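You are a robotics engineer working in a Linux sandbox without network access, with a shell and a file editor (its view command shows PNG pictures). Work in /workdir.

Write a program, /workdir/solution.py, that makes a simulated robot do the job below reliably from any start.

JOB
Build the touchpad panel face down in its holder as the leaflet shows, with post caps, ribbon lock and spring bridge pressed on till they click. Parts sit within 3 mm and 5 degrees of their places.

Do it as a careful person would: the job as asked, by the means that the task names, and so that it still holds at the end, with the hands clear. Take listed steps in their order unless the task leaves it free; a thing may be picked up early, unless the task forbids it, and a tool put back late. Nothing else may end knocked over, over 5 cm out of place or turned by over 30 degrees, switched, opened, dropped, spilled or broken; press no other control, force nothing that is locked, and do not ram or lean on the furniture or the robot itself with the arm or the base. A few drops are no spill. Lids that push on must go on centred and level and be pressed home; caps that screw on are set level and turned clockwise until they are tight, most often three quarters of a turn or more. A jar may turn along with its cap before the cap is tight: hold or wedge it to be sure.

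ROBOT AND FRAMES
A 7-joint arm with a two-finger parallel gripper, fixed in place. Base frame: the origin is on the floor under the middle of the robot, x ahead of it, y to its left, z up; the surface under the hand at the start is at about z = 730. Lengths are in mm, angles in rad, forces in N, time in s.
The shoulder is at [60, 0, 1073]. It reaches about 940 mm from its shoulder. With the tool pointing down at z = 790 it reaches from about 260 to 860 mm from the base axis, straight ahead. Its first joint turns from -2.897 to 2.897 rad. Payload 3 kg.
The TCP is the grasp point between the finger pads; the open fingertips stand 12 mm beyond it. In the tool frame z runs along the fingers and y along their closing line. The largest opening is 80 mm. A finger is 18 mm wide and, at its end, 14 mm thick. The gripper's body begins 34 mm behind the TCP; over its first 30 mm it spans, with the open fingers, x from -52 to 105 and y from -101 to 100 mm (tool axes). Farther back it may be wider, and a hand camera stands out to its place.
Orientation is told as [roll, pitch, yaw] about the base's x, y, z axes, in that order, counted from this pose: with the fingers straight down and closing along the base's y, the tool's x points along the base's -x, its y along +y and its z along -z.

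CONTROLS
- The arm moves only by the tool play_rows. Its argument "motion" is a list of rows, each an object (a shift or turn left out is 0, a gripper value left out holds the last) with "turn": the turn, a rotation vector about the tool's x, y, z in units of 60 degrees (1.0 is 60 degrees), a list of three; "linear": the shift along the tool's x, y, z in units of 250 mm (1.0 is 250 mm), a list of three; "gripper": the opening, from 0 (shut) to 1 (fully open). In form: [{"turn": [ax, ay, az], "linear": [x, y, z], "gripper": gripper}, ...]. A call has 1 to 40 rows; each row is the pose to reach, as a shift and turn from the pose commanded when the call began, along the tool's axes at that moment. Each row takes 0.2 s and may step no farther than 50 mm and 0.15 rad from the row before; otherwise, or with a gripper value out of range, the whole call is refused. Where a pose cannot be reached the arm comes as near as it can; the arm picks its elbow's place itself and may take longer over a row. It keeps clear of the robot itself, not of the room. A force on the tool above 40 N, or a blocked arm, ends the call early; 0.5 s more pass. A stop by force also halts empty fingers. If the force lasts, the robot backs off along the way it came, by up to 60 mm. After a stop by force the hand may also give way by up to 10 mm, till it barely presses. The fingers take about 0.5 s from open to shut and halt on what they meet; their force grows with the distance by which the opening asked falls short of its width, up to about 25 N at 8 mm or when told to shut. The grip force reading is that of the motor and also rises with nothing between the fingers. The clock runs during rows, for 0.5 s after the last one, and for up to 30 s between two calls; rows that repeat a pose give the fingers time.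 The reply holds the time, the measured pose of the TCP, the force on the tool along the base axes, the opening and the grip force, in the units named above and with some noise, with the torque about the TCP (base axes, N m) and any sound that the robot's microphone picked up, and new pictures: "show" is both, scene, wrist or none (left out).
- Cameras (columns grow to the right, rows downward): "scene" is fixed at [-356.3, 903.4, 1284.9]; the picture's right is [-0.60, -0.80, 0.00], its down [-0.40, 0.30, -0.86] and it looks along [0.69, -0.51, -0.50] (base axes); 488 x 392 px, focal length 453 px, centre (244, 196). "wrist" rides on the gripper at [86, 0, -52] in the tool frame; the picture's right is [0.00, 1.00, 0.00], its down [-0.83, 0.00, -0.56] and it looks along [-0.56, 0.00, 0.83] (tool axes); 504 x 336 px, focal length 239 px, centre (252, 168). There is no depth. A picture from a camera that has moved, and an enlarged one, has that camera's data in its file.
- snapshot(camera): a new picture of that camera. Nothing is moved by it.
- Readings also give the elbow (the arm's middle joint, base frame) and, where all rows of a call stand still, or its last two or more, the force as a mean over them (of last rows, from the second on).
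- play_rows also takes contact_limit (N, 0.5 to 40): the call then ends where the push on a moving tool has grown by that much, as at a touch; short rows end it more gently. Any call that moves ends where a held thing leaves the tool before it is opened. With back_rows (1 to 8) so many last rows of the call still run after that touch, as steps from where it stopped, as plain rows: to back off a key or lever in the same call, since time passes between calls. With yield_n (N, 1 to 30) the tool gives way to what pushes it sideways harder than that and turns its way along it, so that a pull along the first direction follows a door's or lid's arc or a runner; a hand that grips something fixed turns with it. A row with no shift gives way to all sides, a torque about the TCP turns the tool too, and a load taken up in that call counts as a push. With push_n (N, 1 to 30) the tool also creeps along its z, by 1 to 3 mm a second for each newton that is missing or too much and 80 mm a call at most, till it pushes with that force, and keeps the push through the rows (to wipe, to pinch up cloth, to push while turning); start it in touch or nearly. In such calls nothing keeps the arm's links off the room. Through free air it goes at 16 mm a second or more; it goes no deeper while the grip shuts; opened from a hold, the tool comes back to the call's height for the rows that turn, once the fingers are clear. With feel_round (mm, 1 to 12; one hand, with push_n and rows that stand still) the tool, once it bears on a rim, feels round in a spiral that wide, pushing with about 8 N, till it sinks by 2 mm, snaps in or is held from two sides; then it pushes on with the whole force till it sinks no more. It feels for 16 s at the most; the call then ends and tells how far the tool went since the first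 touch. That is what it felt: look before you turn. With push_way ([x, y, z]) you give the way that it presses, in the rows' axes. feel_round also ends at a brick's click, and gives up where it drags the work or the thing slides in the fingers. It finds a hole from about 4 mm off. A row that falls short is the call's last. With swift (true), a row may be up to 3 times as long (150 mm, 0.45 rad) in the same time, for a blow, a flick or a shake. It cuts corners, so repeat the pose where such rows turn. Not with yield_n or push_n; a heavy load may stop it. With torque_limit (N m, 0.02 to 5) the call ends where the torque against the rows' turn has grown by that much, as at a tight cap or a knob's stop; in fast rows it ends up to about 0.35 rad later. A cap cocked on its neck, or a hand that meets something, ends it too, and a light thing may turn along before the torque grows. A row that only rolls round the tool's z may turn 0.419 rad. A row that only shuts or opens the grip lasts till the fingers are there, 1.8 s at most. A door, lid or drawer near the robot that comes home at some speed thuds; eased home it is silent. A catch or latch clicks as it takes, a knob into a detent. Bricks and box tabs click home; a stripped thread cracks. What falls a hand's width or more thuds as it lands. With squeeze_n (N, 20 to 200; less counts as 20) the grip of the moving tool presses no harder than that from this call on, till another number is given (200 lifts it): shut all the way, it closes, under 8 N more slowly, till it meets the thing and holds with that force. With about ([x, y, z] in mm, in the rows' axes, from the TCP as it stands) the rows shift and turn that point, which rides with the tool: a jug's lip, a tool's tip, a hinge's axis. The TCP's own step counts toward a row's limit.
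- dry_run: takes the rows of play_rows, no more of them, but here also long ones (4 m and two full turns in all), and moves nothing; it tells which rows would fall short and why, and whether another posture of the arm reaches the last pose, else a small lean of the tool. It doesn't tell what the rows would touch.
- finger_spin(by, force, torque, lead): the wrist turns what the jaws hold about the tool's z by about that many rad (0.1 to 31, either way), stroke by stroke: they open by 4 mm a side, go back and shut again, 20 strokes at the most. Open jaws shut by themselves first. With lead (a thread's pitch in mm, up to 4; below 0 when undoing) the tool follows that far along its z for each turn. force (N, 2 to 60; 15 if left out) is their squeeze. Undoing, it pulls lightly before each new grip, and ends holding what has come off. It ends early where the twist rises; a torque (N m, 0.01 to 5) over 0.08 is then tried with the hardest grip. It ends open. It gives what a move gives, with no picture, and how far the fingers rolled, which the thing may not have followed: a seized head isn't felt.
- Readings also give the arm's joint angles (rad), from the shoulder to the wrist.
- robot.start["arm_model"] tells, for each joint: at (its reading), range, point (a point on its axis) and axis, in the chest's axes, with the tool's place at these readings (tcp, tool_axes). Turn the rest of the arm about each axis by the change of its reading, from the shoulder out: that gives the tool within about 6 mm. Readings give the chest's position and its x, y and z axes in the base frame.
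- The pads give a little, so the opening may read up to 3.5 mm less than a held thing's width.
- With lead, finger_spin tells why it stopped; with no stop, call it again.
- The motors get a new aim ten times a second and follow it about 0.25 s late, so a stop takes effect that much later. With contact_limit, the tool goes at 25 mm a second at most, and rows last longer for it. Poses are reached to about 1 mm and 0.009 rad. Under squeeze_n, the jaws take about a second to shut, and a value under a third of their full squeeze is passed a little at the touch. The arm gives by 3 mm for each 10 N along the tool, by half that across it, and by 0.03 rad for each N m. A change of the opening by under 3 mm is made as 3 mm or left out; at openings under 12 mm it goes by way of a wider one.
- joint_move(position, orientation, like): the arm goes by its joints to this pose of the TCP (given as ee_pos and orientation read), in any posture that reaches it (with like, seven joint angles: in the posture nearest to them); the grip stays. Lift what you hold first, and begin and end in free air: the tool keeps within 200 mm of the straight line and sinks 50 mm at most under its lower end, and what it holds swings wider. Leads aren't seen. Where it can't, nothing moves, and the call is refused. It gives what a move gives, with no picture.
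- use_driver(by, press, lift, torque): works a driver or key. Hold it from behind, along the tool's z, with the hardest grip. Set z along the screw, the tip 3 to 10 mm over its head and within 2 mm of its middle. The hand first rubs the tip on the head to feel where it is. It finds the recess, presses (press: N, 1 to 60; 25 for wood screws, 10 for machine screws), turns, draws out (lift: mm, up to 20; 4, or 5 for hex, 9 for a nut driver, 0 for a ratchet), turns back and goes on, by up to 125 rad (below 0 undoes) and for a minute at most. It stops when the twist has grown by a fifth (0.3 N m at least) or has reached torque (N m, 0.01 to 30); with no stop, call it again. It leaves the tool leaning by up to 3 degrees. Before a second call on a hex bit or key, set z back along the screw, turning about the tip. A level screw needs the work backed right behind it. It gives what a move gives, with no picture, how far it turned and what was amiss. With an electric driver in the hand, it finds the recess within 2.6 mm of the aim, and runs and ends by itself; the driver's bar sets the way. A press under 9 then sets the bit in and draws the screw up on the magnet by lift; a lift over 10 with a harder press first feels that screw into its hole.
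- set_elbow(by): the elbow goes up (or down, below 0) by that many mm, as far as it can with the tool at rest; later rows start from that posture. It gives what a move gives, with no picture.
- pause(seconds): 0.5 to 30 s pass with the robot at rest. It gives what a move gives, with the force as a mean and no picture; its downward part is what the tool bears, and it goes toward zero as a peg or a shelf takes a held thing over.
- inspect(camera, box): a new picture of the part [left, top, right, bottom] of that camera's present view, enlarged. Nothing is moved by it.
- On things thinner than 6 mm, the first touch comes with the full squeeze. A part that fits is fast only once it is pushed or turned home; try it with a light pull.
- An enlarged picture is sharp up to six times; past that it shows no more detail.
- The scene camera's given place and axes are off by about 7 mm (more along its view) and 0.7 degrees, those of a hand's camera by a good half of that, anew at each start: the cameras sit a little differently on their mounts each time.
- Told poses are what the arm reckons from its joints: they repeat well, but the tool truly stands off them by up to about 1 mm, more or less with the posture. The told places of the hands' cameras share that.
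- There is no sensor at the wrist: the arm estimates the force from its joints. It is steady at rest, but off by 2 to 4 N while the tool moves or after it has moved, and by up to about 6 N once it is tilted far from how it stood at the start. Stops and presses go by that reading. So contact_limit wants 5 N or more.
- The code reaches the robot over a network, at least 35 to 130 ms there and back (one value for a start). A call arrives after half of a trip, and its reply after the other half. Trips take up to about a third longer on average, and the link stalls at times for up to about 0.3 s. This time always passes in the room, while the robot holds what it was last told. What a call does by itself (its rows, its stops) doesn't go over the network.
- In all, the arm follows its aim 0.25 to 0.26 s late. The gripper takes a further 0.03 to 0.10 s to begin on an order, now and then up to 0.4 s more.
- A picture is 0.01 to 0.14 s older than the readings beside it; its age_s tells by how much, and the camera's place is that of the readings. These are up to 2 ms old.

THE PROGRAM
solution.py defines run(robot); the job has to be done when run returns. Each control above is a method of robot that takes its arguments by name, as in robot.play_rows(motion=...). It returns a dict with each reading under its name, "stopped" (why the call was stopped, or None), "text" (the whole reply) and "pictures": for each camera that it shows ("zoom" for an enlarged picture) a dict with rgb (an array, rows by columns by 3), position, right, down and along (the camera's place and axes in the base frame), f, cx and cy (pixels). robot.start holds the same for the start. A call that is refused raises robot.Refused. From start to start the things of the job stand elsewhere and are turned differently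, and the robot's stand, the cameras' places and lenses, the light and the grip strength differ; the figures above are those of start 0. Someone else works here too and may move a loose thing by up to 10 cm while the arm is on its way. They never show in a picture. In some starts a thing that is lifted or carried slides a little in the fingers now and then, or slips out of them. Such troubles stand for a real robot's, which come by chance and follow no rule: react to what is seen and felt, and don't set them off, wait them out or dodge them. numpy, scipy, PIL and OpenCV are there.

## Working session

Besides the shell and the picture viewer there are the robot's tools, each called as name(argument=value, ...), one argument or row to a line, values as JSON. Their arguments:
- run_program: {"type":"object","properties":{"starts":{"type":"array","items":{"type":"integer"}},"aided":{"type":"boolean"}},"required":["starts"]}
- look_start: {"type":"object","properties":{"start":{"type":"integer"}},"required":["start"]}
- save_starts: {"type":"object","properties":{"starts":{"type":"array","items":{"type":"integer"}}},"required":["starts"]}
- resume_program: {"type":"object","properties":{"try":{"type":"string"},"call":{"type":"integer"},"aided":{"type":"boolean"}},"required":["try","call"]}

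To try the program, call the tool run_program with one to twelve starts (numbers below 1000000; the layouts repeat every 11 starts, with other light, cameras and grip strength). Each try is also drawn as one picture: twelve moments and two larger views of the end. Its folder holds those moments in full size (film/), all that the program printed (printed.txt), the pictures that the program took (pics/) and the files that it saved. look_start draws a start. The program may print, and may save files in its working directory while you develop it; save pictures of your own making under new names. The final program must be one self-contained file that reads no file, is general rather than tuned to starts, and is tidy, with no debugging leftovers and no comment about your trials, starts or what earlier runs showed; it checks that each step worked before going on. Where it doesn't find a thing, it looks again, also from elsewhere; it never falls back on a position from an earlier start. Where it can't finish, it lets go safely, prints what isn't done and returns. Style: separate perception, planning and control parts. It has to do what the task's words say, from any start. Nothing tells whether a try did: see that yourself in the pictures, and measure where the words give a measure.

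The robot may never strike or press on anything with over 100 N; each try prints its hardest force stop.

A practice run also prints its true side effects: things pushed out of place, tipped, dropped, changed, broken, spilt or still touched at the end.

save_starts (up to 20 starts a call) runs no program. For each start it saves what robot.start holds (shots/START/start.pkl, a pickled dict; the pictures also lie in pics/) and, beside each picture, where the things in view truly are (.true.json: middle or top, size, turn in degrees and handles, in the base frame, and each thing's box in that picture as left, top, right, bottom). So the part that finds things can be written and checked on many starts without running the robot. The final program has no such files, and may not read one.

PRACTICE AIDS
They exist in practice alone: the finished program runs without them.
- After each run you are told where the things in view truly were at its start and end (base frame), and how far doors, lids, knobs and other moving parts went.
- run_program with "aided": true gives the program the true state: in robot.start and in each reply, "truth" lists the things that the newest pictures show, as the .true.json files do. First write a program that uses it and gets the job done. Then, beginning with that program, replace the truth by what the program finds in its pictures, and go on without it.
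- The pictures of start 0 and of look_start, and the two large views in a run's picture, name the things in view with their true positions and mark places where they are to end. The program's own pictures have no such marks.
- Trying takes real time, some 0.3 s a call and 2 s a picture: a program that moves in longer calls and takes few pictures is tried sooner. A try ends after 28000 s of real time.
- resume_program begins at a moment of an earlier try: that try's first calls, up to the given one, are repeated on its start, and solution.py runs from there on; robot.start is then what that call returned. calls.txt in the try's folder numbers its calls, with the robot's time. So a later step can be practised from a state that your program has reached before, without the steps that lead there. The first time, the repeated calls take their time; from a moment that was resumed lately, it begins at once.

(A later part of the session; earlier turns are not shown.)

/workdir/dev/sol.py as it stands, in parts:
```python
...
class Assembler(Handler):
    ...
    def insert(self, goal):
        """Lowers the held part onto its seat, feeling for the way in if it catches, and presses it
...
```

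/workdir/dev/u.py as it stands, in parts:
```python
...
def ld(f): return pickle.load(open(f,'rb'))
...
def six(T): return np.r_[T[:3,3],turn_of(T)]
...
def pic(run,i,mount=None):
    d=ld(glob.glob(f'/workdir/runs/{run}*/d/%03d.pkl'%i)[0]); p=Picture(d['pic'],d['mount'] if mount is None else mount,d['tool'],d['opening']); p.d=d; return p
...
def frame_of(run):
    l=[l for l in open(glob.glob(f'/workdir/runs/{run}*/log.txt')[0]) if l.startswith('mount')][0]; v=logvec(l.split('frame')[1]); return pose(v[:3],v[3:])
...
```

```bash
cd /workdir && cat src/c_parts.py dev/x_log.py dev/x_drop.py dev/u.py
```

```text
# ---------------------------------------------------------------------------
# The kit: what its parts look like, where they are gripped and where they go
# ---------------------------------------------------------------------------

HOLDER_HEIGHT = 6.0
POSTS = [(x, y) for x in (-121, 49) for y in (-43, 43)]

WINDOWS = together(hole(Outline(*window), 0.6, 3.6) for window in ((-96, 0, 21.3, 61.3), (-20, 0, 97.3, 61.3), (99, 0, 36.3, 66.3)))
RIM = blocks(((0, -56.75, 270, 2.5), 0, 12.6), ((0, 56.75, 270, 2.5), 0, 12.6),
             ((-133.75, 0, 2.5, 116), 0, 12.6), ((133.75, 0, 2.5, 116), 0, 12.6))
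COMPONENTS = blocks(((-58.5, 12, 21, 9), 1.2, 17.5), ((-59.5, -11, 16), 1.2, 7), ((-25, 40, 43, 15), 1.2, 14),
                    ((32.5, 0.5, 14, 23), 1.2, 4.5), ((-6.5, -42, 36, 7), 1.2, 8.7))


def post(x, y, low, high):
    outline = Outline(x, y, 5)
    return thinned(loft(outline, [(0, low), (0, high - 2.5), (1, high)]), 2) + body(outline, low, high).bulk()


def panel(top):
    """A thin sheet with a hole for each post."""
    outline = Outline(0, 0, 186, 104)
    return (body(outline, 0, top).bulk() + mark(outline, top)
            + together(thinned(mark(Outline(x, y, 6), top), 3) for x in (-85, 85) for y in (-43, 43)))


FRAME = (WINDOWS + RIM + mark(Outline(0, 0, 270.5, 116.5), 12.6, step=4)
         + together(post(x, y, 5, 34) for x, y in POSTS)
         + together(post(99, y, 14, 24.5) + body(Outline(99, y, 10), 3, 14).bulk() for y in (-46, 46)))

# The holder's base and border, and the frame's floor round the button's window.
HOLDER = blocks(((0, 0, 302, 150), -HOLDER_HEIGHT, 0), ((0, -61.5, 284, 7), 0, 6), ((0, 61.5, 284, 7), 0, 6),
                ((-138.5, 0, 7, 130), 0, 6), ((138.5, 0, 7, 130), 0, 6), ((-27, 0, 216, 116), 0, 3.6),
                ((126, 0, 18, 116), 0, 3.6), ((99, -45.5, 36, 25), 0, 3.6), ((99, 45.5, 36, 25), 0, 3.6))

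# The leaflet's sheet, in axes at the middle of its foot, and the room that it takes with its stand.
LEAFLET_WIDTH, LEAFLET_LENGTH, LEAFLET_LEAN = 420.0, 297.0, np.radians(30)
SHEET_PLACE = pose((0, 0, 4), (np.pi / 2 - LEAFLET_LEAN, 0, 0))
SHEET = body(Outline(0, LEAFLET_LENGTH / 2, LEAFLET_WIDTH, LEAFLET_LENGTH), -4, 0, step=6)
STAND = blocks(*(((0, (y + 190) / 2, 350, 190 - y), 0, 1.6 * y) for y in range(10, 150, 20)))

# Colours, as ranges of warmth, greenness and lightness against the table top.
BARE = ((-0.12, 0.10), (-0.07, 0.07), (-0.8, 0.35))
WHITE = ((0.15, 0.55), (-0.12, 0.06), (0.12, 9))
METAL = ((0.15, 0.55), (-0.12, 0.06), (-0.4, 9))
GREY = ((0.08, 0.55), (-0.12, 0.05), (-0.9, 0.40))
BLACK = ((0.10, 0.65), (-0.15, 0.12), (-9, -0.05))
AMBER = ((0.28, 9), (-0.10, 0.5), (-0.6, 9))
OCHRE = ((0.50, 1.3), (0.00, 0.25), (-0.6, 9))
RED = ((0.45, 9), (-9, -0.16), (-1.2, 0.5))
BLUE = ((-9, -0.08), (-0.3, -0.03), (-1.0, 0.6))
GREEN = ((-0.4, 0.6), (0.10, 9), (-9, 0.2))


@dataclass
class Grip:
    """The block that a part is held by. The fingers close over its width, at this turn from the
    part's x axis and at x on it, with their tips at this height."""
    width: float
    length: float
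    tips: float
    turn: float = 0.0
    x: float = 0.0


@dataclass(eq=False)
class Kind:
    """A kind of part.

    turns: in how many ways it fits its seat, 0 for a round one.
    entry: the height over its seat at which it first meets its guides.
    tell: a patch (outline, height, colour) that only one of its two ends has.
    hides: a part that no longer shows once this one is in its place.
    falls: the turns about its y axis in which it may come to lie, besides upright.
    lie, upright: for a kind that stands for a fallen part, its pose on a level and its true kind.
    """
    name: str
    shape: Shape
    colour: tuple
    turns: int
    grip: Grip
    entry: float
    clicks: bool = False
    tell: tuple = None
    hides: "Kind" = None
    falls: tuple = ()
    lie: np.ndarray = field(default_factory=pose)
    upright: "Kind" = None

    @cached_property
    def corners(self):
        return apply(self.lie, self.shape.solids[:, :6].reshape(-1, 3))

    @property
    def height(self):
        return self.corners[:, 2].max()

    @property
    def size(self):
        return 2 * np.abs(self.corners[:, :2]).max(0)

    @property
    def span(self):
        return np.sqrt(self.size.prod())

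    @cached_property
    def lies(self):
        """This kind upright and fallen. A fallen part is gripped along the axis that it has turned about."""
        kinds = [self]
        for turn in self.falls:
            lie = pose(turn=(0, turn, 0)) @ pose((0, 0, -self.height / 2))
            length, width, height = np.ptp(apply(lie, self.corners), axis=0)
            kinds.append(replace(self, lie=shifted(lie, height / 2 * UP), upright=self, falls=(),
                                 turns=1 if turn < np.pi else self.turns,
                                 grip=Grip(width, length, max(height / 2 - 6, 2.5), turn=np.pi / 2)))
        return kinds


ON_SIDE, UPSIDE_DOWN = np.pi / 2, np.pi

TOUCHPAD = Kind(
    "touchpad",
    body(Outline(0, 0, 106, 70), 3, 5) + body(Outline(0, 0, 96, 60), 0, 3).bulk()
    + body(Outline(46, 0, 4, 22), 5, 17).bulk() + thinned(body(Outline(46, 0, 7, 26), 17, 31, bevel=1.0), 2)
    + together(thinned(mark(Outline(x, y, 9), 5), 5) for x in (-40, -20, 0, 20) for y in (-20, 0, 20)),
    WHITE, turns=1, grip=Grip(7, 26, 16, x=46), entry=3, tell=(Outline(46, 0, 4, 20), 25, GREEN))
LENS = Kind(
    "display lens",
    body(Outline(0, 0, 25.5, 65.3), 3.5, 13.7, crease=True, step=2) + body(Outline(0, 0, 20, 60), 0, 3.5).bulk()
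    + mark(Outline(0, 0, 20, 60), 0, 2, -UP),
    AMBER, turns=2, grip=Grip(26, 66, 6.5), entry=3, falls=(ON_SIDE, UPSIDE_DOWN))
PLATE = Kind(
    "backing plate",
    panel(1.2) + mark(Outline(-60, 0, 30, 70), 1.2) + mark(Outline(62, 0, 12, 30), 1.2)
    + body(Outline(0, 0, 47, 27), 1.2, 13).bulk(),
    METAL, turns=1, grip=Grip(27, 47, 4, turn=np.pi / 2), entry=27, tell=(Outline(-60, 0, 22, 56), 1, BARE),
    hides=TOUCHPAD)
SPACER = Kind(
    "grey spacer",
    body(Outline(0, 0, 12), 0, 16, bevel=0.5, foot_bevel=0.5, crease=True)
    + mark(Outline(0, 0, 7), 16) + mark(Outline(0, 0, 7), 0, face=-UP),
    GREY, turns=0, grip=Grip(12, 12, 7), entry=25, falls=(ON_SIDE,))
BOARD = Kind(
    "circuit board",
    panel(1.2) + body(Outline(62, 0, 15.2, 32.8), 1.2, 5.2, crease=True) + COMPONENTS
    + body(Outline(0, 0, 31.4, 27), 1.2, 24) + body(Outline(0, 0, 18, 31), 1.2, 24.4).bulk(),
    OCHRE, turns=1, grip=Grip(32, 31, 10), entry=9, tell=(Outline(62, 0, 12, 29), 5.5, WHITE))
CAP = Kind(
    "post cap",
    body(Outline(0, 0, 14), 0, 12, bevel=1.5, foot_bevel=0.3, crease=True)
    + groove(Outline(0, 0, 14), 8.5) + mark(Outline(0, 0, 5.5), 0, face=-UP),
    RED, turns=0, grip=Grip(14, 14, 2.5), entry=6.4, clicks=True, falls=(ON_SIDE, UPSIDE_DOWN))
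LOCK = Kind(
    "ribbon lock",
    body(Outline(0, 0, 19.6, 37.4), 0, 13.6, crease=True, step=1.5) + mark(Outline(0, 0, 15.6, 33.4), 0, 1.5, -UP),
    BLUE, turns=2, grip=Grip(20, 38, 5), entry=4, clicks=True, falls=(ON_SIDE, UPSIDE_DOWN))
BUTTON = Kind(
    "door button",
    body(Outline(0, 0, 41.8, 71.8), 3, 5, step=2) + body(Outline(0, 0, 35, 65), 0, 3).bulk()
    + body(Outline(0, 0, 27.9, 41.6), 5, 13.7) + thinned(body(Outline(0, 0, 8), 13.7, 24.5, bevel=1.5), 2),
    WHITE, turns=2, grip=Grip(28, 42, 8), entry=3)
SPRING = Kind(
    "button spring",
    body(Outline(0, 0, 12.6), 0, 16, crease=True)
    + mark(Outline(0, 0, 10.2), 16) + mark(Outline(0, 0, 10.2), 0, face=-UP),
    GREY, turns=0, grip=Grip(13, 13, 4), entry=10, falls=(ON_SIDE,))
BRIDGE = Kind(
    "spring bridge",
    body(Outline(0, 0, 21.6, 103.8), 16, 20, bevel=0.5) + body(Outline(0, 0, 21.6, 38.8), 20, 26, bevel=0.5)
    + together(body(Outline(0, y, 21.3, 12), 0, 16) for y in (-46, 46)),
    BLACK, turns=2, grip=Grip(22, 104, 13), entry=9, clicks=True)

# The leaflet's steps: each part with its seat in the frame's axes.
STEPS = ([(TOUCHPAD, (-20, 0, 0.7)), (LENS, (-96, 0, 0)), (PLATE, (-36, 0, 7))]
         + [(SPACER, (x, y, 9)) for x, y in POSTS]
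         + [(BOARD, (-36, 0, 25))]
         + [(CAP, (x, y, 27.6)) for x, y in POSTS]
         + [(LOCK, (26, 0, 27)), (BUTTON, (99, 0, 0)), (SPRING, (99, 0, 15)), (BRIDGE, (99, 0, 16))])


@lru_cache
def fingers(opening):
    """The two fingers in the tool's frame."""
    shape = Shape()
    for side in (-1, 1):
        shape += body(Outline(0, side * (opening / 2 + 7), 18, 14), -5.2, 11).bulk()
        for back in range(0, 30, 5):
            middle = side * (opening / 2 + 12.8 + 0.7 * back)
            shape += body(Outline(0, middle, 19, 11), -10.2 - back, -5.2 - back).bulk()
    return shape


def hand_body(mount):
    """The gripper's body with the camera, and the wrist, in the tool's frame."""
    x, y, z = mount[:3, 3]
    return blocks(((0, 0, 46, 206), -105, -33), ((-41, 0, 24, 36), -90, -44), ((50, 0, 56, 20), -95, -60),
                  ((x, y, 42, 34), z - 30, z + 12), ((0, 0, 106), -250, -105), ((0, -62, 70, 70), -148, -105))


def finger_marks(opening):
    """The outlines of the finger pads that the wrist camera sees."""
    rows = []
    for side in (-1, 1):
        for start, end in (((9, 9.2, -4.5), (9, 9.2, 9)), ((9, 1.5, 10.2), (9, 12, 10.2)), ((-8.5, 1.5, -5), (-8.5, 6, -5))):
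            start, end = ((np.array(point) + [0, opening / 2, 0]) * [1, side, 1] for point in (start, end))
            rows.append(line(start, end, -UP, -UP, True, 1.0))
    return Shape(edges=np.vstack(rows))


# ---- dev logging
import pickle as _pk, os as _os, traceback as _tb
np.set_printoptions(precision=3,suppress=True,linewidth=200)
_n=[0]; _tag=['']; _truth=[None]; _log=[]
def _f(a):
    if isinstance(a,np.ndarray) and a.shape==(6,): return '[%.1f %.1f %.1f|%.3f %.3f %.3f]'%tuple(a)
    return str(a).replace('np.float64','').replace('np.float32','').replace('array','')
def dbg(*a):
    with open('log.txt','a') as f: f.write(' '.join(_f(x) for x in a)+'\n')
def tag(t): _tag[0]=t
def err(item,axes=None):
    c=item.middle[:3,3]; T=[t for t in (_truth[0] or []) if t['name']==item.kind.name]
    if not T: return 'T?'
    t=min(T,key=lambda t:norm(np.array(t['centre'])-c)); d=np.array(t['centre'])-c; d[2]=sum(t['foot_top_z'])/2-c[2]
    dy=wrap(np.radians(t['yaw'])-yaw_of(item.pose))
    if item.kind.turns==2: dy=wrap(2*dy)/2
    if axes is not None: d=d@axes[:3,:3]
    return 'T(%.1f %.1f %.1f yaw %.0f tilt %s)'%(*d,np.degrees(dy) if item.kind.turns else 0,t.get('tilt'))
def _extra(r):
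    return ' '.join(l for l in r['text'].split('\n')[1:] if l.split(':')[0] not in ('time_s','ee_pos','orientation','wrist_force','moment','opening','grasp_force','joint angles','elbow','chest position','chest axes','mean force','truth') and not l.startswith('joints allow'))[:260]
def say(A,w,goal):
    r=A.arm.reply; dbg(w,r['time_s'],twist_of(inverse(goal)@A.arm.pose@A.hold.pose),'F',r['wrist_force'],r['opening'],r['stopped'] or '',_extra(r))
class _Spy:
    def __init__(s,robot,arm): s._r=robot; s._a=arm
    def __getattr__(s,k):
        v=getattr(s._r,k)
        if k not in('snapshot','inspect'): return v
        def f(**kw):
            r=v(**kw); a=s._a; _os.makedirs('d',exist_ok=True); _truth[0]=r.get('truth')
            raw=dict(list(r['pictures'].values())[0])
            _pk.dump(dict(pic=raw,tool=a.pose,opening=a.opening,mount=a.mount,truth=r.get('truth'),tag=_tag[0],q=a.joints,t=a.reply['time_s']),open('d/%03d.pkl'%_n[0],'wb'))
            dbg('  pic',_n[0],_tag[0]); _n[0]+=1
            return r
        return f
_init=Arm.__init__
def _i(self,robot): _init(self,robot); self.robot=_Spy(robot,self)
Arm.__init__=_i
def finish(A):
    tag('end'); A.arm.look(); dbg('END',A.arm.reply['time_s'])
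_run=run
def run(robot):
    try: _run(robot)
    except Exception: dbg('CRASH',_tb.format_exc()); print('CRASH',_tb.format_exc()[-300:])

# ---- dev experiment: let parts go in mid-carry, to try the recovery
_carry=Assembler.carry; _done=set(); _rng=[]
def _c(A,goal):
    arm,w,kind=A.arm,A.world,A.hold.kind; n=len(A.steps)
    if not _rng: _rng.append(np.random.default_rng(int(abs(arm.mount[0,3])*1e5)%100000))
    rng=_rng[0]
    if n in _done or rng.random()>(0.5 if kind.falls else 0.25): _done.add(n); return _carry(A,goal)
    _done.add(n)
    level=12+max([w.frame[2,3]+34]+[i.pose[2,3]+i.kind.height for i in w.built])
    arm.shift((level-w.table_z)*UP,step=15); A.check_hold()
    end=shifted(goal,(level-goal[2,3])*UP)@inverse(A.hold.pose); u=rng.uniform(.15,.9); d=unit(end[:3,3]-arm.pose[:3,3])
    at=shifted(end,(1-u)*(arm.pose[:3,3]-end[:3,3])); v=rng.uniform(10,40)*min(1,(1.1-u)*4)
    try: A.travel(shifted(at,-3*v*d))
    except NoWay: return _carry(A,goal)
    o=arm.opening; rows=[]
    for k in range(1,7):
        c=inverse(arm.pose)@shifted(arm.pose,min(k,5)*v*d); rows.append(dict(linear=(c[:3,3]/250).tolist(),gripper=0 if k<3 else min(1,(o+8)/80)))
    arm.note(arm.robot.play_rows(motion=rows)); arm.grip(0); dbg('INJECT',kind.name,round(u,2),round(v*5))
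    A.check_hold(); _carry(A,goal)
Assembler.carry=_c
import sys,glob,pickle,time; sys.path.insert(0,'/workdir/dev')
src=''.join(open(f).read() for f in sorted(glob.glob('/workdir/src/*.py')))
open('/workdir/dev/sol.py','w').write(src)
import sol
sol.dbg=lambda *a:print(*a) if getattr(sol,"V",0) else None
from sol import *
np.set_printoptions(precision=3,suppress=True,linewidth=160)
from scipy.optimize import least_squares
def ld(f): return pickle.load(open(f,'rb'))
def tool_of(ee,o): return pose(ee)@pose(turn=Rotation.from_euler('xyz',o).as_rotvec())@FINGERS_DOWN
def six(T): return np.r_[T[:3,3],turn_of(T)]
def overlay(p,items,sc=1,blockers=()):
    im=cv2.resize(p.rgb[:,:,::-1].copy(),None,fx=sc,fy=sc,interpolation=cv2.INTER_CUBIC)
    for k,(shape,place) in enumerate(items):
        P,_=visible_edges(p,shape,place,blockers,2000)
        for u in p.project(apply(place,P)):
            cv2.circle(im,(int((u[0]*sc-.5)*16),int((u[1]*sc-.5)*16)),10,[(255,0,255),(0,255,0),(0,255,255),(255,255,0)][k%4],-1,cv2.LINE_AA,4)
    return im
def montage(L,out,nc=3,sc=1):
    h=max(l.shape[0] for l in L); w=max(l.shape[1] for l in L)
    M=np.zeros((h*((len(L)+nc-1)//nc),w*nc,3),np.uint8)
    for i,l in enumerate(L): M[i//nc*h:i//nc*h+l.shape[0],i%nc*w:i%nc*w+l.shape[1]]=l
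    if sc!=1: M=cv2.resize(M,None,fx=sc,fy=sc,interpolation=cv2.INTER_AREA)
    cv2.imwrite('/workdir/view/'+out,M)
def label(im,t,y=14):
    im=np.ascontiguousarray(im); cv2.putText(im,str(t),(3,y),0,0.45,(0,0,0),3); cv2.putText(im,str(t),(3,y),0,0.45,(0,255,255),1); return im
def dimfit(make,par,free,pics,poses,prior=(0.3,0.3,0.2,.002,.002,.003),blockers=None,rads=(6,4,3,2,2)):
    """make(par)->Shape (same row count!); each pic has own pose twist with prior; plus a common (x,y,yaw)."""
    par=dict(par); n=len(pics); prior=np.array(prior); x=np.r_[[par[k] for k in free],np.zeros(3+6*n)]; nf=len(free)
    def un(x):
        q=dict(par); q.update(zip(free,x[:nf])); C=level_pose(x[nf],x[nf+1],0,x[nf+2])
        return q,[poses[i]@C@pose(x[nf+3+6*i:nf+6+6*i],x[nf+6+6*i:nf+9+6*i]) for i in range(n)]
    for rad in rads:
        q,T=un(x); S=make(q); M=[]
        D=[]
        for k in free:
            q2=dict(q); q2[k]+=1e-3; S2=make(q2); D.append((S2.edges[:,:3]-S.edges[:,:3])/1e-3 if S2.edges.shape==S.edges.shape else 0*S.edges[:,:3])
        D=np.array(D); xs=x[:nf].copy()
        for i,p in enumerate(pics):
            P,Tn=visible_edges(p,S,T[i],blockers[i] if blockers else (),3000)
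            idx=np.array([np.argmin(((S.edges[:,:6]-np.r_[a,b])**2).sum(1)) for a,b in zip(P,Tn)])
            _,u,nn=edge_frames(p,T[i],P,Tn); o,f=edge_offsets(p,u,nn,rad); M.append((idx[f],(u+nn*o[:,None])[f],nn[f]))
        def res(x):
            q,T=un(x); E=S.edges[:,:3]+np.einsum('k,kni->ni',x[:nf]-xs,D)
            return np.concatenate([((p.project(apply(t,E[m[0]]))-m[1])*m[2]).sum(1) for p,t,m in zip(pics,T,M)]+[(x[nf+3:]/np.tile(prior,n))*0.5,0.1*(x[:nf]-[par[k] for k in free])])
        x=least_squares(res,x,loss='cauchy',f_scale=max(.5,rad/4),x_scale='jac',max_nfev=25).x
    q,T=un(x); print('res',np.median(abs(res(x))).round(2),{k:round(float(q[k]),2) for k in free})
    return q,T
def pic(run,i,mount=None):
    d=ld(glob.glob(f'/workdir/runs/{run}*/d/%03d.pkl'%i)[0]); p=Picture(d['pic'],d['mount'] if mount is None else mount,d['tool'],d['opening']); p.d=d; return p
def pics(run,tag='',mount=None):
    n=len(glob.glob(f'/workdir/runs/{run}*/d/*.pkl')); o=[]
    for i in range(n):
        d=ld(glob.glob(f'/workdir/runs/{run}*/d/%03d.pkl'%i)[0])
        if tag in d['tag']: p=pic(run,i,mount); p.i=i; o.append(p)
    return o

def nominal(run):
    d=ld(glob.glob(f'/workdir/runs/{run}*/d/000.pkl')[0]); return d['mount']
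def survey(s):
    S=ld(f'/workdir/runs/009_start{s}/survey.pkl'); P=[]
    for v in S['views']:
        p=Picture(v['pic'],inverse(v['tool'])@told_camera(v['pic']),v['tool'],80); P.append(p)
    return P,ld('/workdir/dev/truth.pkl')[s%11]
def tpose(t): return level_pose(*t['centre'][:2],t['foot_top_z'][0],np.radians(t['yaw']))
import re
def logvec(l): return np.array([float(x) for x in re.search(r'\[([-\d. ]+)\|([-\d. ]+)\]',l).group(0).strip('[]').replace('|',' ').split()])
def frame_of(run):
    l=[l for l in open(glob.glob(f'/workdir/runs/{run}*/log.txt')[0]) if l.startswith('mount')][0]; v=logvec(l.split('frame')[1]); return pose(v[:3],v[3:])
def calib_mount(run):
    return [p for p in pics(run,'survey')][0].d['mount']
def cal_views(run):
    m=calib_mount(run); P=pics(run,'cal',m); return P
```

```bash
cd /workdir && ls runs | tail -12 && cd runs/021_start66 && ls && grep -n -i -E "stopped|force" printed.txt | head; grep -n "FAIL\|INJECT\|STEP" log.txt | cut -c1-150 | head -80
```

```text
020_start49
021_start58
021_start59
021_start60
021_start61
021_start62
021_start63
021_start64
021_start65
021_start66
021_start67
021_start68
calls.txt
d
film
film.png
log.txt
pics
printed.txt
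solution.py
3:Trouble: the arm was stopped on its way.
13:Stopped: the post cap could not be fitted. Not fitted: post cap, post cap, post cap, ribbon lock, door button, button spring, spring bridge.
34:STEP touchpad (-20, 0, 0.7) 43.8
52:STEP display lens (-96, 0, 0) 98.2
70:STEP backing plate (-36, 0, 7) 140.3
95:STEP grey spacer (-121, -43, 9) 192.9
119:STEP grey spacer (-121, 43, 9) 220.0
128:INJECT grey spacer 0.44 169
130:FAIL the grey spacer slipped out of the fingers
183:STEP grey spacer (49, -43, 9) 330.5
192:INJECT grey spacer 0.63 161
194:FAIL the grey spacer slipped out of the fingers
224:FAIL the arm was stopped on its way
265:STEP grey spacer (49, 43, 9) 518.2
274:INJECT grey spacer 0.43 102
276:FAIL the grey spacer slipped out of the fingers
315:STEP circuit board (-36, 0, 25) 599.2
332:STEP post cap (-121, -43, 27.6) 626.7
352:STEP post cap (-121, 43, 27.6) 661.2
360:INJECT post cap 0.89 115
362:FAIL the post cap slipped out of the fingers
381:FAIL the post cap could not be gripped
393:FAIL the post cap could not be gripped
405:FAIL the post cap could not be gripped
417:FAIL the post cap could not be gripped
430:FAIL the post cap slipped out of the fingers
449:FAIL the post cap could not be gripped
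558:FAIL the post cap does not go into its place
```

```bash
cd /workdir && cat src/e_finder.py
```

```text
# ---------------------------------------------------------------------------
# Perception: finding things on the table
# ---------------------------------------------------------------------------

COLOUR_SOFTNESS = np.array([0.12, 0.06, 0.2], np.float32)


def in_range(tones, colour):
    low, high = np.array(colour, np.float32).T
    return np.clip(np.minimum(tones - low, high - tones) / COLOUR_SOFTNESS + 0.5, 0, 1).min(-1)


def table_tone(picture, frame):
    """The table's colour, from a band round the holder."""
    band = np.vstack([mark(Outline(0, 0, 330 + k, 180 + k), -HOLDER_HEIGHT, 10).edges[:, :3] for k in (0, 30, 60)])
    band = apply(frame, band)
    band = band[unobstructed(picture, band, [picture.hand])]
    return tuple(np.median(sample(picture.tones, picture.project(band)[None])[0], axis=0))


@lru_cache(maxsize=16)
def relative_tones(picture, table):
    """The picture's tones less those that the table has in it."""
    tones = picture.tones - table
    bare = in_range(tones, BARE) > 0.5
    return tones - np.median(tones[bare], axis=0) if bare.mean() > 0.1 else tones


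def silhouette(picture, things):
    """The pixels that the (shape, pose) pairs cover."""
    mask = np.zeros(picture.rgb.shape[:2], np.uint8)
    for shape, place in things:
        for points in shape.rims:
            points = apply(place, points)
            points = points[picture.depth(points) > 10]
            if len(points) > 2:
                corners = np.round(8 * (picture.project(points) - 0.5)).astype(np.int32)
                cv2.fillConvexPoly(mask, cv2.convexHull(corners), 1, shift=3)
    return mask


def grown(mask, pixels):
    return (cv2.distanceTransform(1 - mask, cv2.DIST_L2, 3) <= pixels).astype(np.uint8)


class Plan:
    """A picture redrawn as seen from straight above, over a square round a place."""

    def __init__(self, picture, place, reach, step, covered):
        self.place, self.step = place, step
        self.ticks = np.arange(-reach, reach + step / 2, step)
        x, y = np.meshgrid(self.ticks, self.ticks)
        points = apply(place, np.dstack([x, y, np.zeros_like(x)]))
        self.pixels = np.clip(picture.project(points), -9, 9999)
        self.seen = (picture.holds(self.pixels, 1) * (1 - sample(covered, self.pixels))).astype(np.float32)

    def draw(self, image):
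        return sample(image, self.pixels) * self.seen

    def stencil(self, yaw, inner, outer=(), middle=(0, 0)):
        """The cells that lie in an outline of the inner size but not in one of the outer size."""
        half = int(np.ceil((norm(inner) / 2 + norm(middle)) / self.step))
        x, y = np.meshgrid(*[np.arange(-half, half + 1) * self.step] * 2)
        along = x * np.cos(yaw) + y * np.sin(yaw) - middle[0]
        across = y * np.cos(yaw) - x * np.sin(yaw) - middle[1]

        def cover(size):
            depth = (size[0] / 2 - np.hypot(along, across) if len(size) == 1 else
                     np.minimum(size[0] / 2 - np.abs(along), size[1] / 2 - np.abs(across)))
            return np.clip(depth / self.step + 0.5, 0, 1)

        return (cover(inner) - (cover(outer) if len(outer) else 0)).astype(np.float32)

    def mean(self, drawing, stencil, unseen):
        """The drawing's mean under the stencil, at each cell. Hidden cells count as unseen."""
        return unseen + cv2.filter2D(drawing - unseen * self.seen, -1, stencil / stencil.sum(),
                                     borderType=cv2.BORDER_CONSTANT)

    def peaks(self, scores, yaws, least, apart, most):
        """The best poses, given a map of scores for each yaw."""
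        best, turns = np.max(scores, axis=0), np.argmax(scores, axis=0)
        found = []
        while len(found) < most and best.max() > least:
            row, column = np.unravel_index(best.argmax(), best.shape)
            found.append((best.max(), self.place @ level_pose(*self.ticks[[column, row]], 0, yaws[turns[row, column]])))
            cv2.circle(best, (int(column), int(row)), int(apart / self.step), -1, -1)
        return found


def spot_frame(picture, table_z, near, reach):
    """A rough pose of the frame, or None. It is light, with dark windows and a dark border."""
    plan = Plan(picture, level_pose(*near, table_z + HOLDER_HEIGHT + 5), reach, 5, silhouette(picture, [picture.hand]))
    light = plan.draw(picture.tones[..., 2])
    yaws, scores = np.arange(0, 2 * np.pi, np.pi / 24), []
    for yaw in yaws:
        floor = np.minimum(*(plan.mean(light, plan.stencil(yaw, (250, 18), middle=(0, y)), 0) for y in (-46, 46)))
        floor = np.minimum(floor, plan.mean(light, plan.stencil(yaw, (36, 60), middle=(54, 0)), 0))
        dark = [plan.mean(light, plan.stencil(yaw, size, middle=middle), 9) for size, middle in (
            ((70, 36), (-20, 0)), ((18, 40), (99, 0)), ((280, 8), (0, -69)), ((280, 8), (0, 69)))]
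        scores.append(floor - (np.max(dark, axis=0) + np.mean(dark, axis=0)) / 2)
    found = plan.peaks(scores, yaws, 0.25, 100, 1)
    return shifted(found[0][1], (0, 0, -5)) if found else None


def find_leaflet(picture, tones, bench):
    """The pose of the leaflet's foot: a long light edge behind the frame, with the table before it."""
    plan = Plan(picture, bench @ pose((0, 230, 4)), 480, 4, silhouette(picture, [picture.hand]))
    bare = plan.draw(in_range(tones, BARE))
    yaws, scores = np.radians(np.arange(-30, 31, 2)), []
    for yaw in yaws:
        sheet = plan.mean(bare, plan.stencil(yaw, (LEAFLET_WIDTH, 60), middle=(0, 30)), 0.5)
        front = plan.mean(bare, plan.stencil(yaw, (LEAFLET_WIDTH, 20), middle=(0, -10)), 0.5)
        sides = sum(plan.mean(bare, plan.stencil(yaw, (40, 30), middle=(side * (LEAFLET_WIDTH / 2 + 25), 15)), 0.5)
                    for side in (-1, 1))
        scores.append((front - sheet + 0.15 * (sides - 1)) * (np.abs(plan.ticks) < 150)[:, None])
    found = plan.peaks(scores, yaws, 0.45, 100, 1)
    return fit_leaflet([picture], shifted(found[0][1], (0, 0, -4))) if found else None


def fit_leaflet(pictures, place):
    """The leaflet's pose that agrees best with all the pictures."""
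    seen = fit_together(pictures, SHEET, place @ SHEET_PLACE, (6, 3, 0.3, 0.005, 0.001, 0.015), pivot=place)
    fitted = seen.pose @ inverse(SHEET_PLACE)
    return level_pose(*fitted[:2, 3], place[2, 3], yaw_of(fitted))


@dataclass(eq=False)
class Item:
    """A part where it was seen. Merit tells, from 0 to 1, how well it matched.
    An item that is only thought of at this place names the one that it was."""
    kind: Kind
    pose: np.ndarray
    merit: float = 1.0
    was: "Item" = None

    @property
    def solid(self):
        return self.kind.shape, self.pose

    @property
    def base(self):
        """The axes at the middle of what is now its underside."""
        return self.pose @ inverse(self.kind.lie)

    @property
    def middle(self):
        return self.base @ pose(self.kind.height / 2 * UP)

    def overlaps(self, other):
        return any(np.all(np.abs(apply(inverse(a.base), b.base[:3, 3])[:2]) < a.kind.size / 2 + 3)
                   for a, b in ((self, other), (other, self)))


def patch_share(picture, tones, place, tell):
    """How much of a patch on a part has the patch's colour."""
    outline, z, colour = tell
    points = apply(place, mark(outline, z, 2).edges[:, :3])
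    shares = in_range(sample(tones, picture.project(points)[None])[0], colour)
    return np.where(unobstructed(picture, points, [picture.hand]), shares, 0.3).mean()


def appraise(picture, tones, kind, guess, spread, blockers, covered):
    """Fits a part near the guess and tells how well its edges, colour and surroundings match."""
    seen, sureness = fit(picture, kind.shape, guess, spread, blockers), 1.0
    if kind.tell:
        ends = [seen.pose, seen.pose @ level_pose(0, 0, 0, np.pi)]
        shares = [patch_share(picture, tones, end, kind.tell) for end in ends]
        seen = fit(picture, kind.shape, ends[np.argmax(shares)], spread / 2, blockers)
        sureness = np.clip(0.5 + np.ptp(shares), 0, 1)
    scale = picture.scale(seen.pose[:3, 3])
    mask = silhouette(picture, [(kind.shape, seen.pose)])
    inside = (mask > 0) & (covered == 0)
    ring = (grown(mask, 2 + 6 * scale) > grown(mask, 1 + scale)) & (covered == 0)
    if not inside.any() or not ring.any():
        return Item(kind, guess, 0)
    rims = apply(seen.pose, np.vstack(kind.shape.rims))
    shown = unobstructed(picture, rims[::len(rims) // 100 + 1], blockers).mean()
    colour = in_range(tones[inside], kind.colour).mean()
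    around = in_range(tones[ring], BARE).mean()
    merit = seen.support * np.sqrt(colour * shown) * around * sureness
    item = Item(kind, level_pose(*seen.pose[:2, 3], guess[2, 3], yaw_of(seen.pose)), merit)
    item.dbg = np.round((seen.support, colour, around, shown, sureness, scale), 2)  #DBG
    return item


def find_parts(picture, tones, kind, place, reach, blockers, most, hints=()):
    """The parts of a kind that stand on the table within reach of the place, or at the hinted poses. Best first."""
    covered = grown(silhouette(picture, blockers), 2)
    size = kind.size if kind.turns else kind.size[:1]
    step = float(np.clip(min(size) / 7, 2, 6))
    level, slack = (3, 4) if min(size) > 40 else (kind.height / 2, 0.6 * kind.height)
    plan = Plan(picture, shifted(place, (0, 0, level)), reach, step, covered)
    key, bare = plan.draw(in_range(tones, kind.colour)), plan.draw(in_range(tones, BARE))
    around = (bare + plan.seen - key) / 2
    yaws = np.linspace(0, np.pi, 18, endpoint=False) if kind.turns else np.zeros(1)
    scores = [plan.mean(key, plan.stencil(yaw, size), 0.3)
              + plan.mean(around, plan.stencil(yaw, size + slack + 16, size + slack), 0.6) - 1 for yaw in yaws]
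    spread = np.array([step, step, 0.2, 0.002, 0.002, 0.06 if kind.turns else 1e-4])
    guesses = [guess @ pose((along, 0, -level)) for _, guess in plan.peaks(scores, yaws, 0.35, max(size) / 2 + 8, most)
               for along in (range(-45, 46, 15) if max(size) > 150 else (0,))]
    items = [appraise(picture, tones, kind, guess, spread, blockers, covered) for guess in [*guesses, *hints]]
    return sorted(items, key=lambda item: -item.merit)


def coil_contrast(picture, item):
    """How much the lightness varies up the side of a round part that faces the camera."""
    toward = unit((picture.eye - item.pose[:3, 3]) * [1, 1, 0])
    columns = [apply(pose(item.pose[:3, 3], (0, 0, turn)), 6 * toward) for turn in (-0.5, 0, 0.5)]
    points = np.array(columns)[:, None] + np.linspace(2.5, 13.5, 30)[:, None] * UP
    return sample(picture.tones[..., 2], picture.project(points)).std(1).mean()


# ---------------------------------------------------------------------------
# Perception: finding a part that fell, which may lie any way up and on anything
# ---------------------------------------------------------------------------

def support_heights(points, things, lowest):
    """The top of the highest solid under each point."""
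    heights = np.full(len(points), lowest)
    for shape, place in things:
        local = apply(inverse(place), points)
        for solid in shape.solids:
            over = np.all((local[:, :2] > solid[:2]) & (local[:, :2] < solid[3:5]), axis=1)
            heights[over] = np.maximum(heights[over], place[2, 3] + solid[5])
    return heights


def attitudes(kind):
    """Turns to try for a kind: all round, and for the larger ones also aslant."""
    yaws = np.linspace(0, 2 * np.pi / kind.turns, 48 // kind.turns, endpoint=False) if kind.turns else [0]
    slants = [(0, 0, 0)] + ([(x, y, 0) for x, y in product((-0.25, 0, 0.25), repeat=2) if x or y] if kind.span > 20 else [])
    return [level_pose(0, 0, 0, yaw) @ pose(turn=slant) @ pose(-kind.height / 2 * UP) @ kind.lie
            for yaw in yaws for slant in slants]


def scan(picture, kind, middles):
    """Tries the kind with its middle at each of the points. Gives the best attitude and its score for each."""
    tried, centre = attitudes(kind), middles.mean(0)
    scores = np.zeros((len(tried), len(middles)))
    for row, attitude in zip(scores, tried):
        place = shifted(attitude, centre)
        edges = visible_edges(picture, kind.shape, place, (), 70)
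        if len(edges[0]) > 10:
            points, _, normals = edge_frames(picture, place, *edges)
            row[:] = edge_evidence(picture, picture.project(middles[:, None] + (points - centre)), normals).mean(1)
    return [tried[k] for k in scores.argmax(0)], scores.max(0)


def home_in(pictures, item, spread, blockers):
    """Fits the item to the pictures, from coarse to fine."""
    for pixels, share in ((35, 1.0), (50, 1.0), (90, 0.6), (200, 0.3)):
        views = [picture.reduced(pixels / item.kind.span / picture.scale(item.pose[:3, 3])) for picture in pictures]
        seen = fit_together(views, item.kind.shape, item.pose, share * spread, blockers, item.middle)
        item = Item(item.kind, seen.pose)
    return seen


class World:
    """What is known of the table. The bench axes lie on the table under the frame, y away from the robot."""
    LEAST_MERIT = 0.3

    def __init__(self, frame, table):
        self.frame, self.table = frame, table
        self.leaflet = None
        self.seen_low, self.seen_high = np.array([-250.0, -100.0]), np.array([250.0, 250.0])
        self.loose, self.built = [], []

    @property
    def table_z(self):
        return self.frame[2, 3] - HOLDER_HEIGHT

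    @property
    def bench(self):
        facing = self.frame[:2, 1] @ self.frame[:2, 3] > 0
        return level_pose(*self.frame[:2, 3], self.table_z, yaw_of(self.frame) + (0 if facing else np.pi))

    def fixtures(self):
        things = [(HOLDER, self.frame), (FRAME, self.frame)] + [item.solid for item in self.built]
        if self.leaflet is not None:
            things += [(SHEET, self.leaflet @ SHEET_PLACE), (STAND, self.leaflet)]
        return things

    def obstacles(self, but=None):
        """All that is in the hand's way. Where no table was seen beside or behind, a wall is assumed."""
        (left, _), (right, back) = self.seen_low, self.seen_high
        walls = Shape(solids=np.array([[left - 999, -999, 0, left, 999, 999, 0], [right, -999, 0, 1999, 999, 999, 0],
                                       [-999, max(back, 300), 0, 999, 1999, 999, 0]]))
        others = [item.solid for item in self.loose if but is None or item not in (but, but.was)]
        return others + self.fixtures() + [(walls, self.bench)]

    def chart(self, picture):
        """Notes how far the table goes, and where the leaflet stands."""
        tones = relative_tones(picture, self.table)
        bare = cv2.erode((in_range(tones, BARE) > 0.5).astype(np.uint8), np.ones((3, 3)))
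        points = picture.on_level(np.argwhere(bare[::3, ::3])[:, ::-1] * 3 + 0.5, self.table_z)
        points = points[(picture.depth(points) > 0) & (norm(points - picture.eye, 1) < 2.2 * (picture.eye[2] - self.table_z))]
        if len(points) > 200:
            points = np.sort(apply(inverse(self.bench), points)[:, :2], axis=0)
            self.seen_low, self.seen_high = np.minimum(self.seen_low, points[10]), np.maximum(self.seen_high, points[-10])
        if self.leaflet is None:
            self.leaflet = find_leaflet(picture, tones, self.bench)

    def find_again(self, picture, item, reach):
        """The item as this picture shows it, within reach of where it was; or None."""
        kind = SPACER if item.kind is SPRING else item.kind
        blockers = self.fixtures() + [other.solid for other in self.loose if other is not item] + [picture.hand]
        found = find_parts(picture, relative_tones(picture, self.table), kind, item.pose, reach, blockers, 3,
                           [item.pose])
        dbg('again', kind.name, reach, [(round(gap(i.pose, item.pose), 1), round(i.merit, 2), getattr(i, 'dbg', 0)) for i in found])  #DBG
        if not found or found[0].merit < self.LEAST_MERIT:
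            return None
        if kind is SPACER:
            dbg('coil', round(coil_contrast(picture, found[0]), 3))  #DBG
            kind = SPRING if coil_contrast(picture, found[0]) > 0.1 else SPACER
        spread = [1, 1, 0.1, 0.001, 0.001, 0.02 if kind.turns else 1e-4]
        seen = fit(picture, kind.shape, found[0].pose, spread, blockers).pose
        return Item(kind, level_pose(*seen[:2, 3], self.table_z, yaw_of(seen)), found[0].merit)

    def take_stock(self, pictures, wanted, reachable):
        """Finds the loose parts afresh; wanted tells how many of each kind. Tells whether all were found.
        From afar the spring counts as a spacer."""
        views = [(picture, relative_tones(picture, self.table)) for picture in pictures]
        self.loose = []
        for kind in sorted(wanted, key=lambda kind: -kind.size.prod()):
            blockers = self.fixtures() + [item.solid for item in self.loose]
            found = []
            for picture, tones in views:
                middle = level_pose(*picture.on_level(picture.centre, self.table_z), yaw_of(picture.tool))
                found += find_parts(picture, tones, kind, middle, 400, blockers + [picture.hand], wanted[kind] + 1)
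            kept = []
            for item in sorted(found, key=lambda item: 0.2 * (gap(item.pose, self.frame) / 600) ** 2 - item.merit):
                if (item.merit > self.LEAST_MERIT and reachable(item.pose[:3, 3])
                        and not any(item.overlaps(other) for other in kept + self.loose)):
                    kept.append(item)
            self.loose += kept[:wanted[kind]]
            dbg('stock', kind.name, [(apply(inverse(self.bench), i.pose[:3, 3])[:2].round().tolist(), round(i.merit, 2)) for i in kept])  #DBG
        return len(self.loose) == sum(wanted.values())

    def is_on_table(self, item):
        return tilt_of(item.base) < 0.06 and abs(item.base[2, 3] - self.table_z) < 2.5

    def level_under(self, points):
        return support_heights(points, [(HOLDER, self.frame)] + [item.solid for item in self.built], self.table_z)

    def guess_fallen(self, picture, kind, near, reach, most):
        """Rough poses of an unaccounted part near a point: the best few for each way that it may lie."""
        picture = picture.reduced(32 / kind.span / picture.scale(near))
        step = 1.3 / picture.scale(near)
        spots = near + np.array(list(product(*[np.arange(-reach, reach + step, step)] * 2, [0])))
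        spots[:, 2] = self.level_under(spots)
        known = [item.solid for item in self.loose + self.built if item.kind.colour == kind.colour] + [picture.hand]
        key = in_range(relative_tones(picture, self.table), kind.colour) * (1 - silhouette(picture, known))
        pixels = picture.project(spots + kind.height / 2 * UP)
        colour = map_coordinates(cv2.blur(key, (11, 11)), pixels.T[::-1], order=1)
        kept = np.argsort(-colour)[:min((colour > 0.25).sum(), 20000)]
        guesses = []
        for lying in kind.lies if len(kept) else ():
            middles = spots[kept] + lying.height / 2 * UP
            turns, scores = scan(picture, lying, middles)
            scores *= np.sqrt(colour[kept])
            for _ in range(most):
                best = scores.argmax()
                if scores[best] > 0.1:
                    guesses.append(Item(lying, shifted(turns[best], middles[best]), scores[best]))
                scores[norm(middles - middles[best], 1) < kind.span / 4] = 0
        return guesses

    def weigh(self, pictures, guess):
        """The best fit that the guess leads to, with either end first, lying level or aslant."""
        kind, items = guess.kind, []
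        blockers = self.fixtures() + [item.solid for item in self.loose]
        slack, turn = 0.08 * kind.span, 0.12 if kind.turns else 1e-4
        for end in (0, np.pi) if kind.turns == 1 else (0,):
            aslant = guess.base @ level_pose(0, 0, 0, end)
            level = level_pose(*guess.middle[:2, 3], self.level_under(guess.middle[None, :3, 3])[0], yaw_of(aslant))
            for base, spread, odds in ((level, (slack, slack, 0.3, 0.005, 0.005, turn), 1.0),
                                       (aslant, (slack, slack, slack + 2, 0.15, 0.15, turn), 0.85)):
                seen = home_in(pictures, Item(kind, base @ kind.lie), np.array(spread), blockers)
                colour = np.mean([self.colour_share(picture, Item(kind, seen.pose)) for picture in pictures])
                shown = seen.count / (seen.count + 12 * len(pictures))
                items.append(Item(kind, seen.pose, odds * seen.support * shown * np.sqrt(colour)))
                items[-1].dbg = round(float(seen.support), 2), seen.count, round(float(colour), 2), odds  #DBG
        return max(items, key=lambda item: item.merit)

    def shows(self, pictures, item, raised):
        """Whether the pictures show a part in this place, or raised over it by no more than this."""
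        kind, middle = item.kind, shifted(item.pose, raised / 2 * UP)
        spread = (1, 1, 1 + raised / 2, 0.01, 0.01, 0.01 if kind.turns else 1e-4)
        seen = fit_together(pictures, kind.shape, middle, spread, [other.solid for other in self.built])
        rims = apply(middle, np.vstack(kind.shape.rims))
        in_view = max((picture.holds(picture.project(rims)).mean() for picture in pictures), default=0)
        colour = max((self.colour_share(picture, Item(kind, seen.pose)) for picture in pictures), default=0)
        under = max((fit_together(pictures, *other.solid, ON_LEVEL).support
                     for other in self.built if other.kind is kind.hides), default=0)
        dbg('placed', twist_of(inverse(item.pose) @ seen.pose), round(seen.support, 2), seen.count, round(in_view, 2), round(colour, 2), round(under, 2), err(item))  #DBG
        return (seen.support > 0.58 and in_view > 0.7 and colour > 0.3 and under < 0.55
                and not differ(middle, seen.pose, 2.8, 2.2 + raised / 2, 0.06))

    def colour_share(self, picture, item):
        inside = silhouette(picture, [item.solid]) > silhouette(picture, [picture.hand])
        return in_range(relative_tones(picture, self.table)[inside], item.kind.colour).mean() if inside.any() else 0.0
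```

```bash
cd /workdir/runs/021_start66 && sed -n 192,232p log.txt | cut -c1-200; head -3 calls.txt; grep -n "joint_move" calls.txt | awk -F'[ \t]+' '{print}' | sed -n 1,200p | grep -E " (39[0-9]|40[0-9]|41[0-9]|38[0-9])\.[0-9]" | cut -c1-260
```

```text
INJECT grey spacer 0.63 161
DROPPED grey spacer None [-20.252 -40.964  65.537]
FAIL the grey spacer slipped out of the fingers
swing 351.2 None 
  pic 50 comb
  pic 51 comb
  pic 52 comb
  pic 53 comb
  pic 54 comb
combed [([-107.0, -135.0, -0.0], 1.57, 0.66), ([109.0, 23.0, 7.0], 1.54, 0.53), ([101.0, 44.0, 12.0], 0.0, 0.51), ([146.0, 57.0, 6.0], 0.35, 0.49), ([-121.0, -54.0, 12.0], 0.0, 0.47), ([-132.0, -71.0,
swing 369.5 None 
  pic 55 close
swing 372.9 None 
  pic 56 close
identified [-107. -135.   -0.] 1.57 0.71 (0.83, 186, 0.95, 1.0) T(0.6 0.4 0.8 yaw 90 tilt 90)
recover ([6.02, 0.0, -12.0, 0.0, 0.0, 0.0], 2.3)
swing 385.5 None 
take 392.6 [-0.0 -0.1 -0.3|-0.007 0.000 0.000] 10.8 31.7 None
swing 396.0 None 
set down [-0.2 -0.5 0.3|-0.003 0.002 0.002] [-144. -153.    0.] 1.57
swing 405.1 None 
  pic 57 comb
combed [([-140.0, -157.0, 0.0], 1.57, 0.6), ([-139.0, -76.0, 1.0], 0.46, 0.46)]
swing 409.4 None 
  pic 58 close
swing 412.9 None 
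  pic 59 close
identified [-141. -157.   -1.] 1.57 0.68 (0.78, 186, 0.95, 1.0) T(-0.2 0.5 0.9 yaw 89 tilt 90)
recover tip
swing 419.9 None 
take 426.2 [-0.6 0.1 -1.4|-0.002 -0.005 -0.000] 10.9 28.6 None
swing 430.8 the force on the tool passed its limit at 140 N (the readings are from after the stop); the commanded pose is now the measured one [-0.05, -0.15, 0.02, 0.46, -0.03, -0.91, -0.01]
FAIL the arm was stopped on its way
swing 435.9 None 
set down [0.9 -0.2 0.2|-0.001 -0.000 -0.003] [-164. -133.    0.] 1.57
swing 446.4 None 
  pic 60 comb
combed [([-157.0, -143.0, -0.0], 1.57, 0.62), ([-142.0, -72.0, 6.0], 1.57, 0.39)]
swing 450.6 None 
  pic 61 close
swing 454.1 None 
1 0.0 s snapshot
2 2.9 s joint_move
3 3.7 s play_rows
234:234 385.5 s joint_move
241:241 396.0 s joint_move
247:247 405.1 s joint_move
250:250 409.4 s joint_move
253:253 412.9 s joint_move
256:256 419.9 s joint_move
```

```bash
cd /workdir/runs/021_start66 && sed -n 255,268p calls.txt; cat printed.txt | head -30; python3 - <<'E'
import sys; sys.path.insert(0,'/workdir/dev')
from u import *
S=ld('/workdir/shots/0/start.pkl') if glob.glob('/workdir/shots/0/start.pkl') else None
print(S['arm_model'] if S else glob.glob('/workdir/shots/*'))
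E
```

```text
255 413.7 s inspect
256 419.9 s joint_move
257 421.1 s play_rows
258 423.2 s play_rows
259 425.0 s play_rows
260 426.2 s play_rows
261 427.0 s play_rows
262 428.6 s play_rows
263 430.8 s joint_move
264 431.6 s play_rows
265 433.1 s play_rows
266 435.9 s joint_move
267 436.9 s play_rows
268 438.7 s play_rows
Trouble: the grey spacer slipped out of the fingers.
Trouble: the grey spacer slipped out of the fingers.
Trouble: the arm was stopped on its way.
Trouble: the grey spacer slipped out of the fingers.
Trouble: the post cap slipped out of the fingers.
Trouble: the post cap could not be gripped.
Trouble: the post cap could not be gripped.
Trouble: the post cap could not be gripped.
Trouble: the post cap could not be gripped.
Trouble: the post cap slipped out of the fingers.
Trouble: the post cap could not be gripped.
Trouble: the post cap does not go into its place.
Stopped: the post cap could not be fitted. Not fitted: post cap, post cap, post cap, ribbon lock, door button, button spring, spring bridge.
{'at': [0.64822, -0.73391, -0.29304, 2.69252, -0.21171, 1.17007, 0.51191], 'range': [[-2.86234, 2.86234], [-1.72788, 1.72788], [-2.86234, 2.86234], [0.10472, 3.03687], [-2.86234, 2.86234], [-0.57596, 3.12414], [-3.64774, 2.07694]], 'point': [[60.0, 0.0, 0.0], [60.0, 0.0, 0.0], [-108.7, -127.8, 234.6], [-47.6, -111.4, 287.6], [296.6, 62.0, 211.8], [296.6, 62.0, 211.8], [373.3, 105.1, 104.8]], 'axis': [[0.0, 0.0, 1.0], [-0.6038, 0.7971, 0.0], [-0.5339, -0.4044, 0.7426], [-0.4071, 0.8926, 0.1935], [0.8027, 0.4507, -0.3905], [-0.4896, 0.8719, 0.0], [-0.0005, -0.0003, -1.0]], 'slides': [False, False, False, False, False, False, False], 'tcp': [373.3, 105.0, 4.8], 'tool_axes': [[-1.0, 0.0002, 0.0005], [0.0002, 1.0, -0.0003], [-0.0005, -0.0003, -1.0]]}
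```

```bash
cd /workdir/dev && cat > k1.py <<'E'
from u import *
S=ld('/workdir/shots/0/start.pkl')
import os
run='021_start66'
p=pic(run,59); print([t for t in p.d['truth'] if t['name']=='grey spacer'][:5])
print(p.d['q'], six(p.d['tool']))
F=frame_of(run); print(six(F))
print([l for l in open(f'/workdir/runs/{run}/log.txt') if l.startswith('leaflet')])
print(sorted(os.listdir('/workdir/shots')))
E
python3 k1.py; cat h10.py | head -50
```

```text
[{'name': 'grey spacer', 'centre': [305.0, 490.0, 753.0], 'size': [12.0, 12.0, 16.0], 'yaw': 40.0, 'tilt': 0, 'foot_top_z': [745.0, 761.0]}, {'name': 'grey spacer', 'centre': [209.0, 423.0, 736.0], 'size': [12.0, 12.0, 16.0], 'yaw': -15.0, 'tilt': 90, 'foot_top_z': [728.0, 744.0]}, {'name': 'grey spacer', 'centre': [533.0, 219.0, 738.0], 'size': [12.0, 12.0, 16.0], 'yaw': -106.0, 'tilt': 0, 'foot_top_z': [730.0, 746.0]}, {'name': 'grey spacer', 'centre': [365.0, 550.0, 753.0], 'size': [12.0, 12.0, 16.0], 'yaw': -31.0, 'tilt': 0, 'foot_top_z': [745.0, 761.0]}]
[ 1.239  0.29  -0.016  2.548  0.012  0.304  0.681] [214.5   423.8   803.8    -0.825   3.029   0.001]
[419.8   433.9   735.7     0.      0.     -0.786]
['leaflet [75.6 203.1 0.0|0.000 0.000 -0.076] [-803.789 -249.352] [543.708 424.255]\n']
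['0', '1', '10', '2', '3', '4', '5', '6', '7', '8', '9']
from u import *
from k10 import world_of
st=ld('../shots/0/start.pkl'); K=Kinematics(st)
mount=pose((86,0,-52)); mount[:3,:3]=np.c_[[0,1,0],[-.83,0,-.56],[-.56,0,.83]]
KN={k.name:k for k,_ in STEPS}
def setup(s):
    W,P,T=world_of(s); W.loose=[]
    for t in T:
        if t['name'] in KN:
            it=Item(KN[t['name']],level_pose(*t['centre'][:2],W.table_z,np.radians(t['yaw'])))
            if not any(gap(it.pose,o.pose)<6 for o in W.loose): W.loose.append(it)
    return W,Planner(K,W,mount)
if __name__=='__main__':
 for s in map(int,sys.argv[1:]):
    W,pl=setup(s); F=W.frame; out=[]; t0=time.time(); q=K.solve(tool_pose(F[:3,3]+[0,0,100],0.8))
    for kind,seat in STEPS:
        it=[i for i in W.loose if i.kind is kind][0]; S=F@pose(seat)
        r=pl.to_seat(it,S)
        if r is None:
            t1=time.time(); g=pl.any_grasp(it)
            pos=apply(inverse(W.bench),it.pose[:3,3])[:2].round()
            if g is None: out.append(f'\n   NO {kind.name} {pos} r{K.distance(it.pose[:3,3]):.0f}'); W.loose.remove(it); continue
            rp=pl.resting_place(it,g,S); qq=K.solve(it.pose@g.tool)
            out.append(f'\n   fetch {kind.name} {pos} r{K.distance(it.pose[:3,3]):.0f} {g.dbg} t{time.time()-t1:.0f} q7 {qq[6]:.1f} clr {pl.clearance(qq,g.opening,W.obstacles(it)):.0f} -> '+('None' if rp is None else str(apply(inverse(W.bench),rp[:3,3])[:2].round())))
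            if rp is None: W.loose.remove(it); continue
            it.pose=rp; r=pl.to_seat(it,S)
        g,goal=r; qa=K.solve(it.pose@g.tool); qb=K.solve(goal@g.tool)
        ca,cb=pl.clearance(qa,g.opening,W.obstacles(it)),pl.clearance(qb,kind.grip.width+7,W.obstacles(it))
        r1=pl.route(q,it.pose@g.tool@APPROACH,80,W.obstacles())
        r2=pl.route(r1[-1][1],shifted(goal@g.tool,(0,0,max(kind.entry+8,52-seat[2]))),kind.grip.width,W.obstacles(it),apply(g.held,kind.shape.skin)); q=r2[-1][1]
        out+=[f'{kind.name.split()[-1][:4]} {ca:.0f}/{cb:.0f} {qb[6]:.0f};']*int(ca<6 or cb<2 or abs(qb[6])>2.5)
        W.loose.remove(it); W.built.append(Item(kind,goal))
    print(s%11,'%.1fs'%(time.time()-t0),*out)
```

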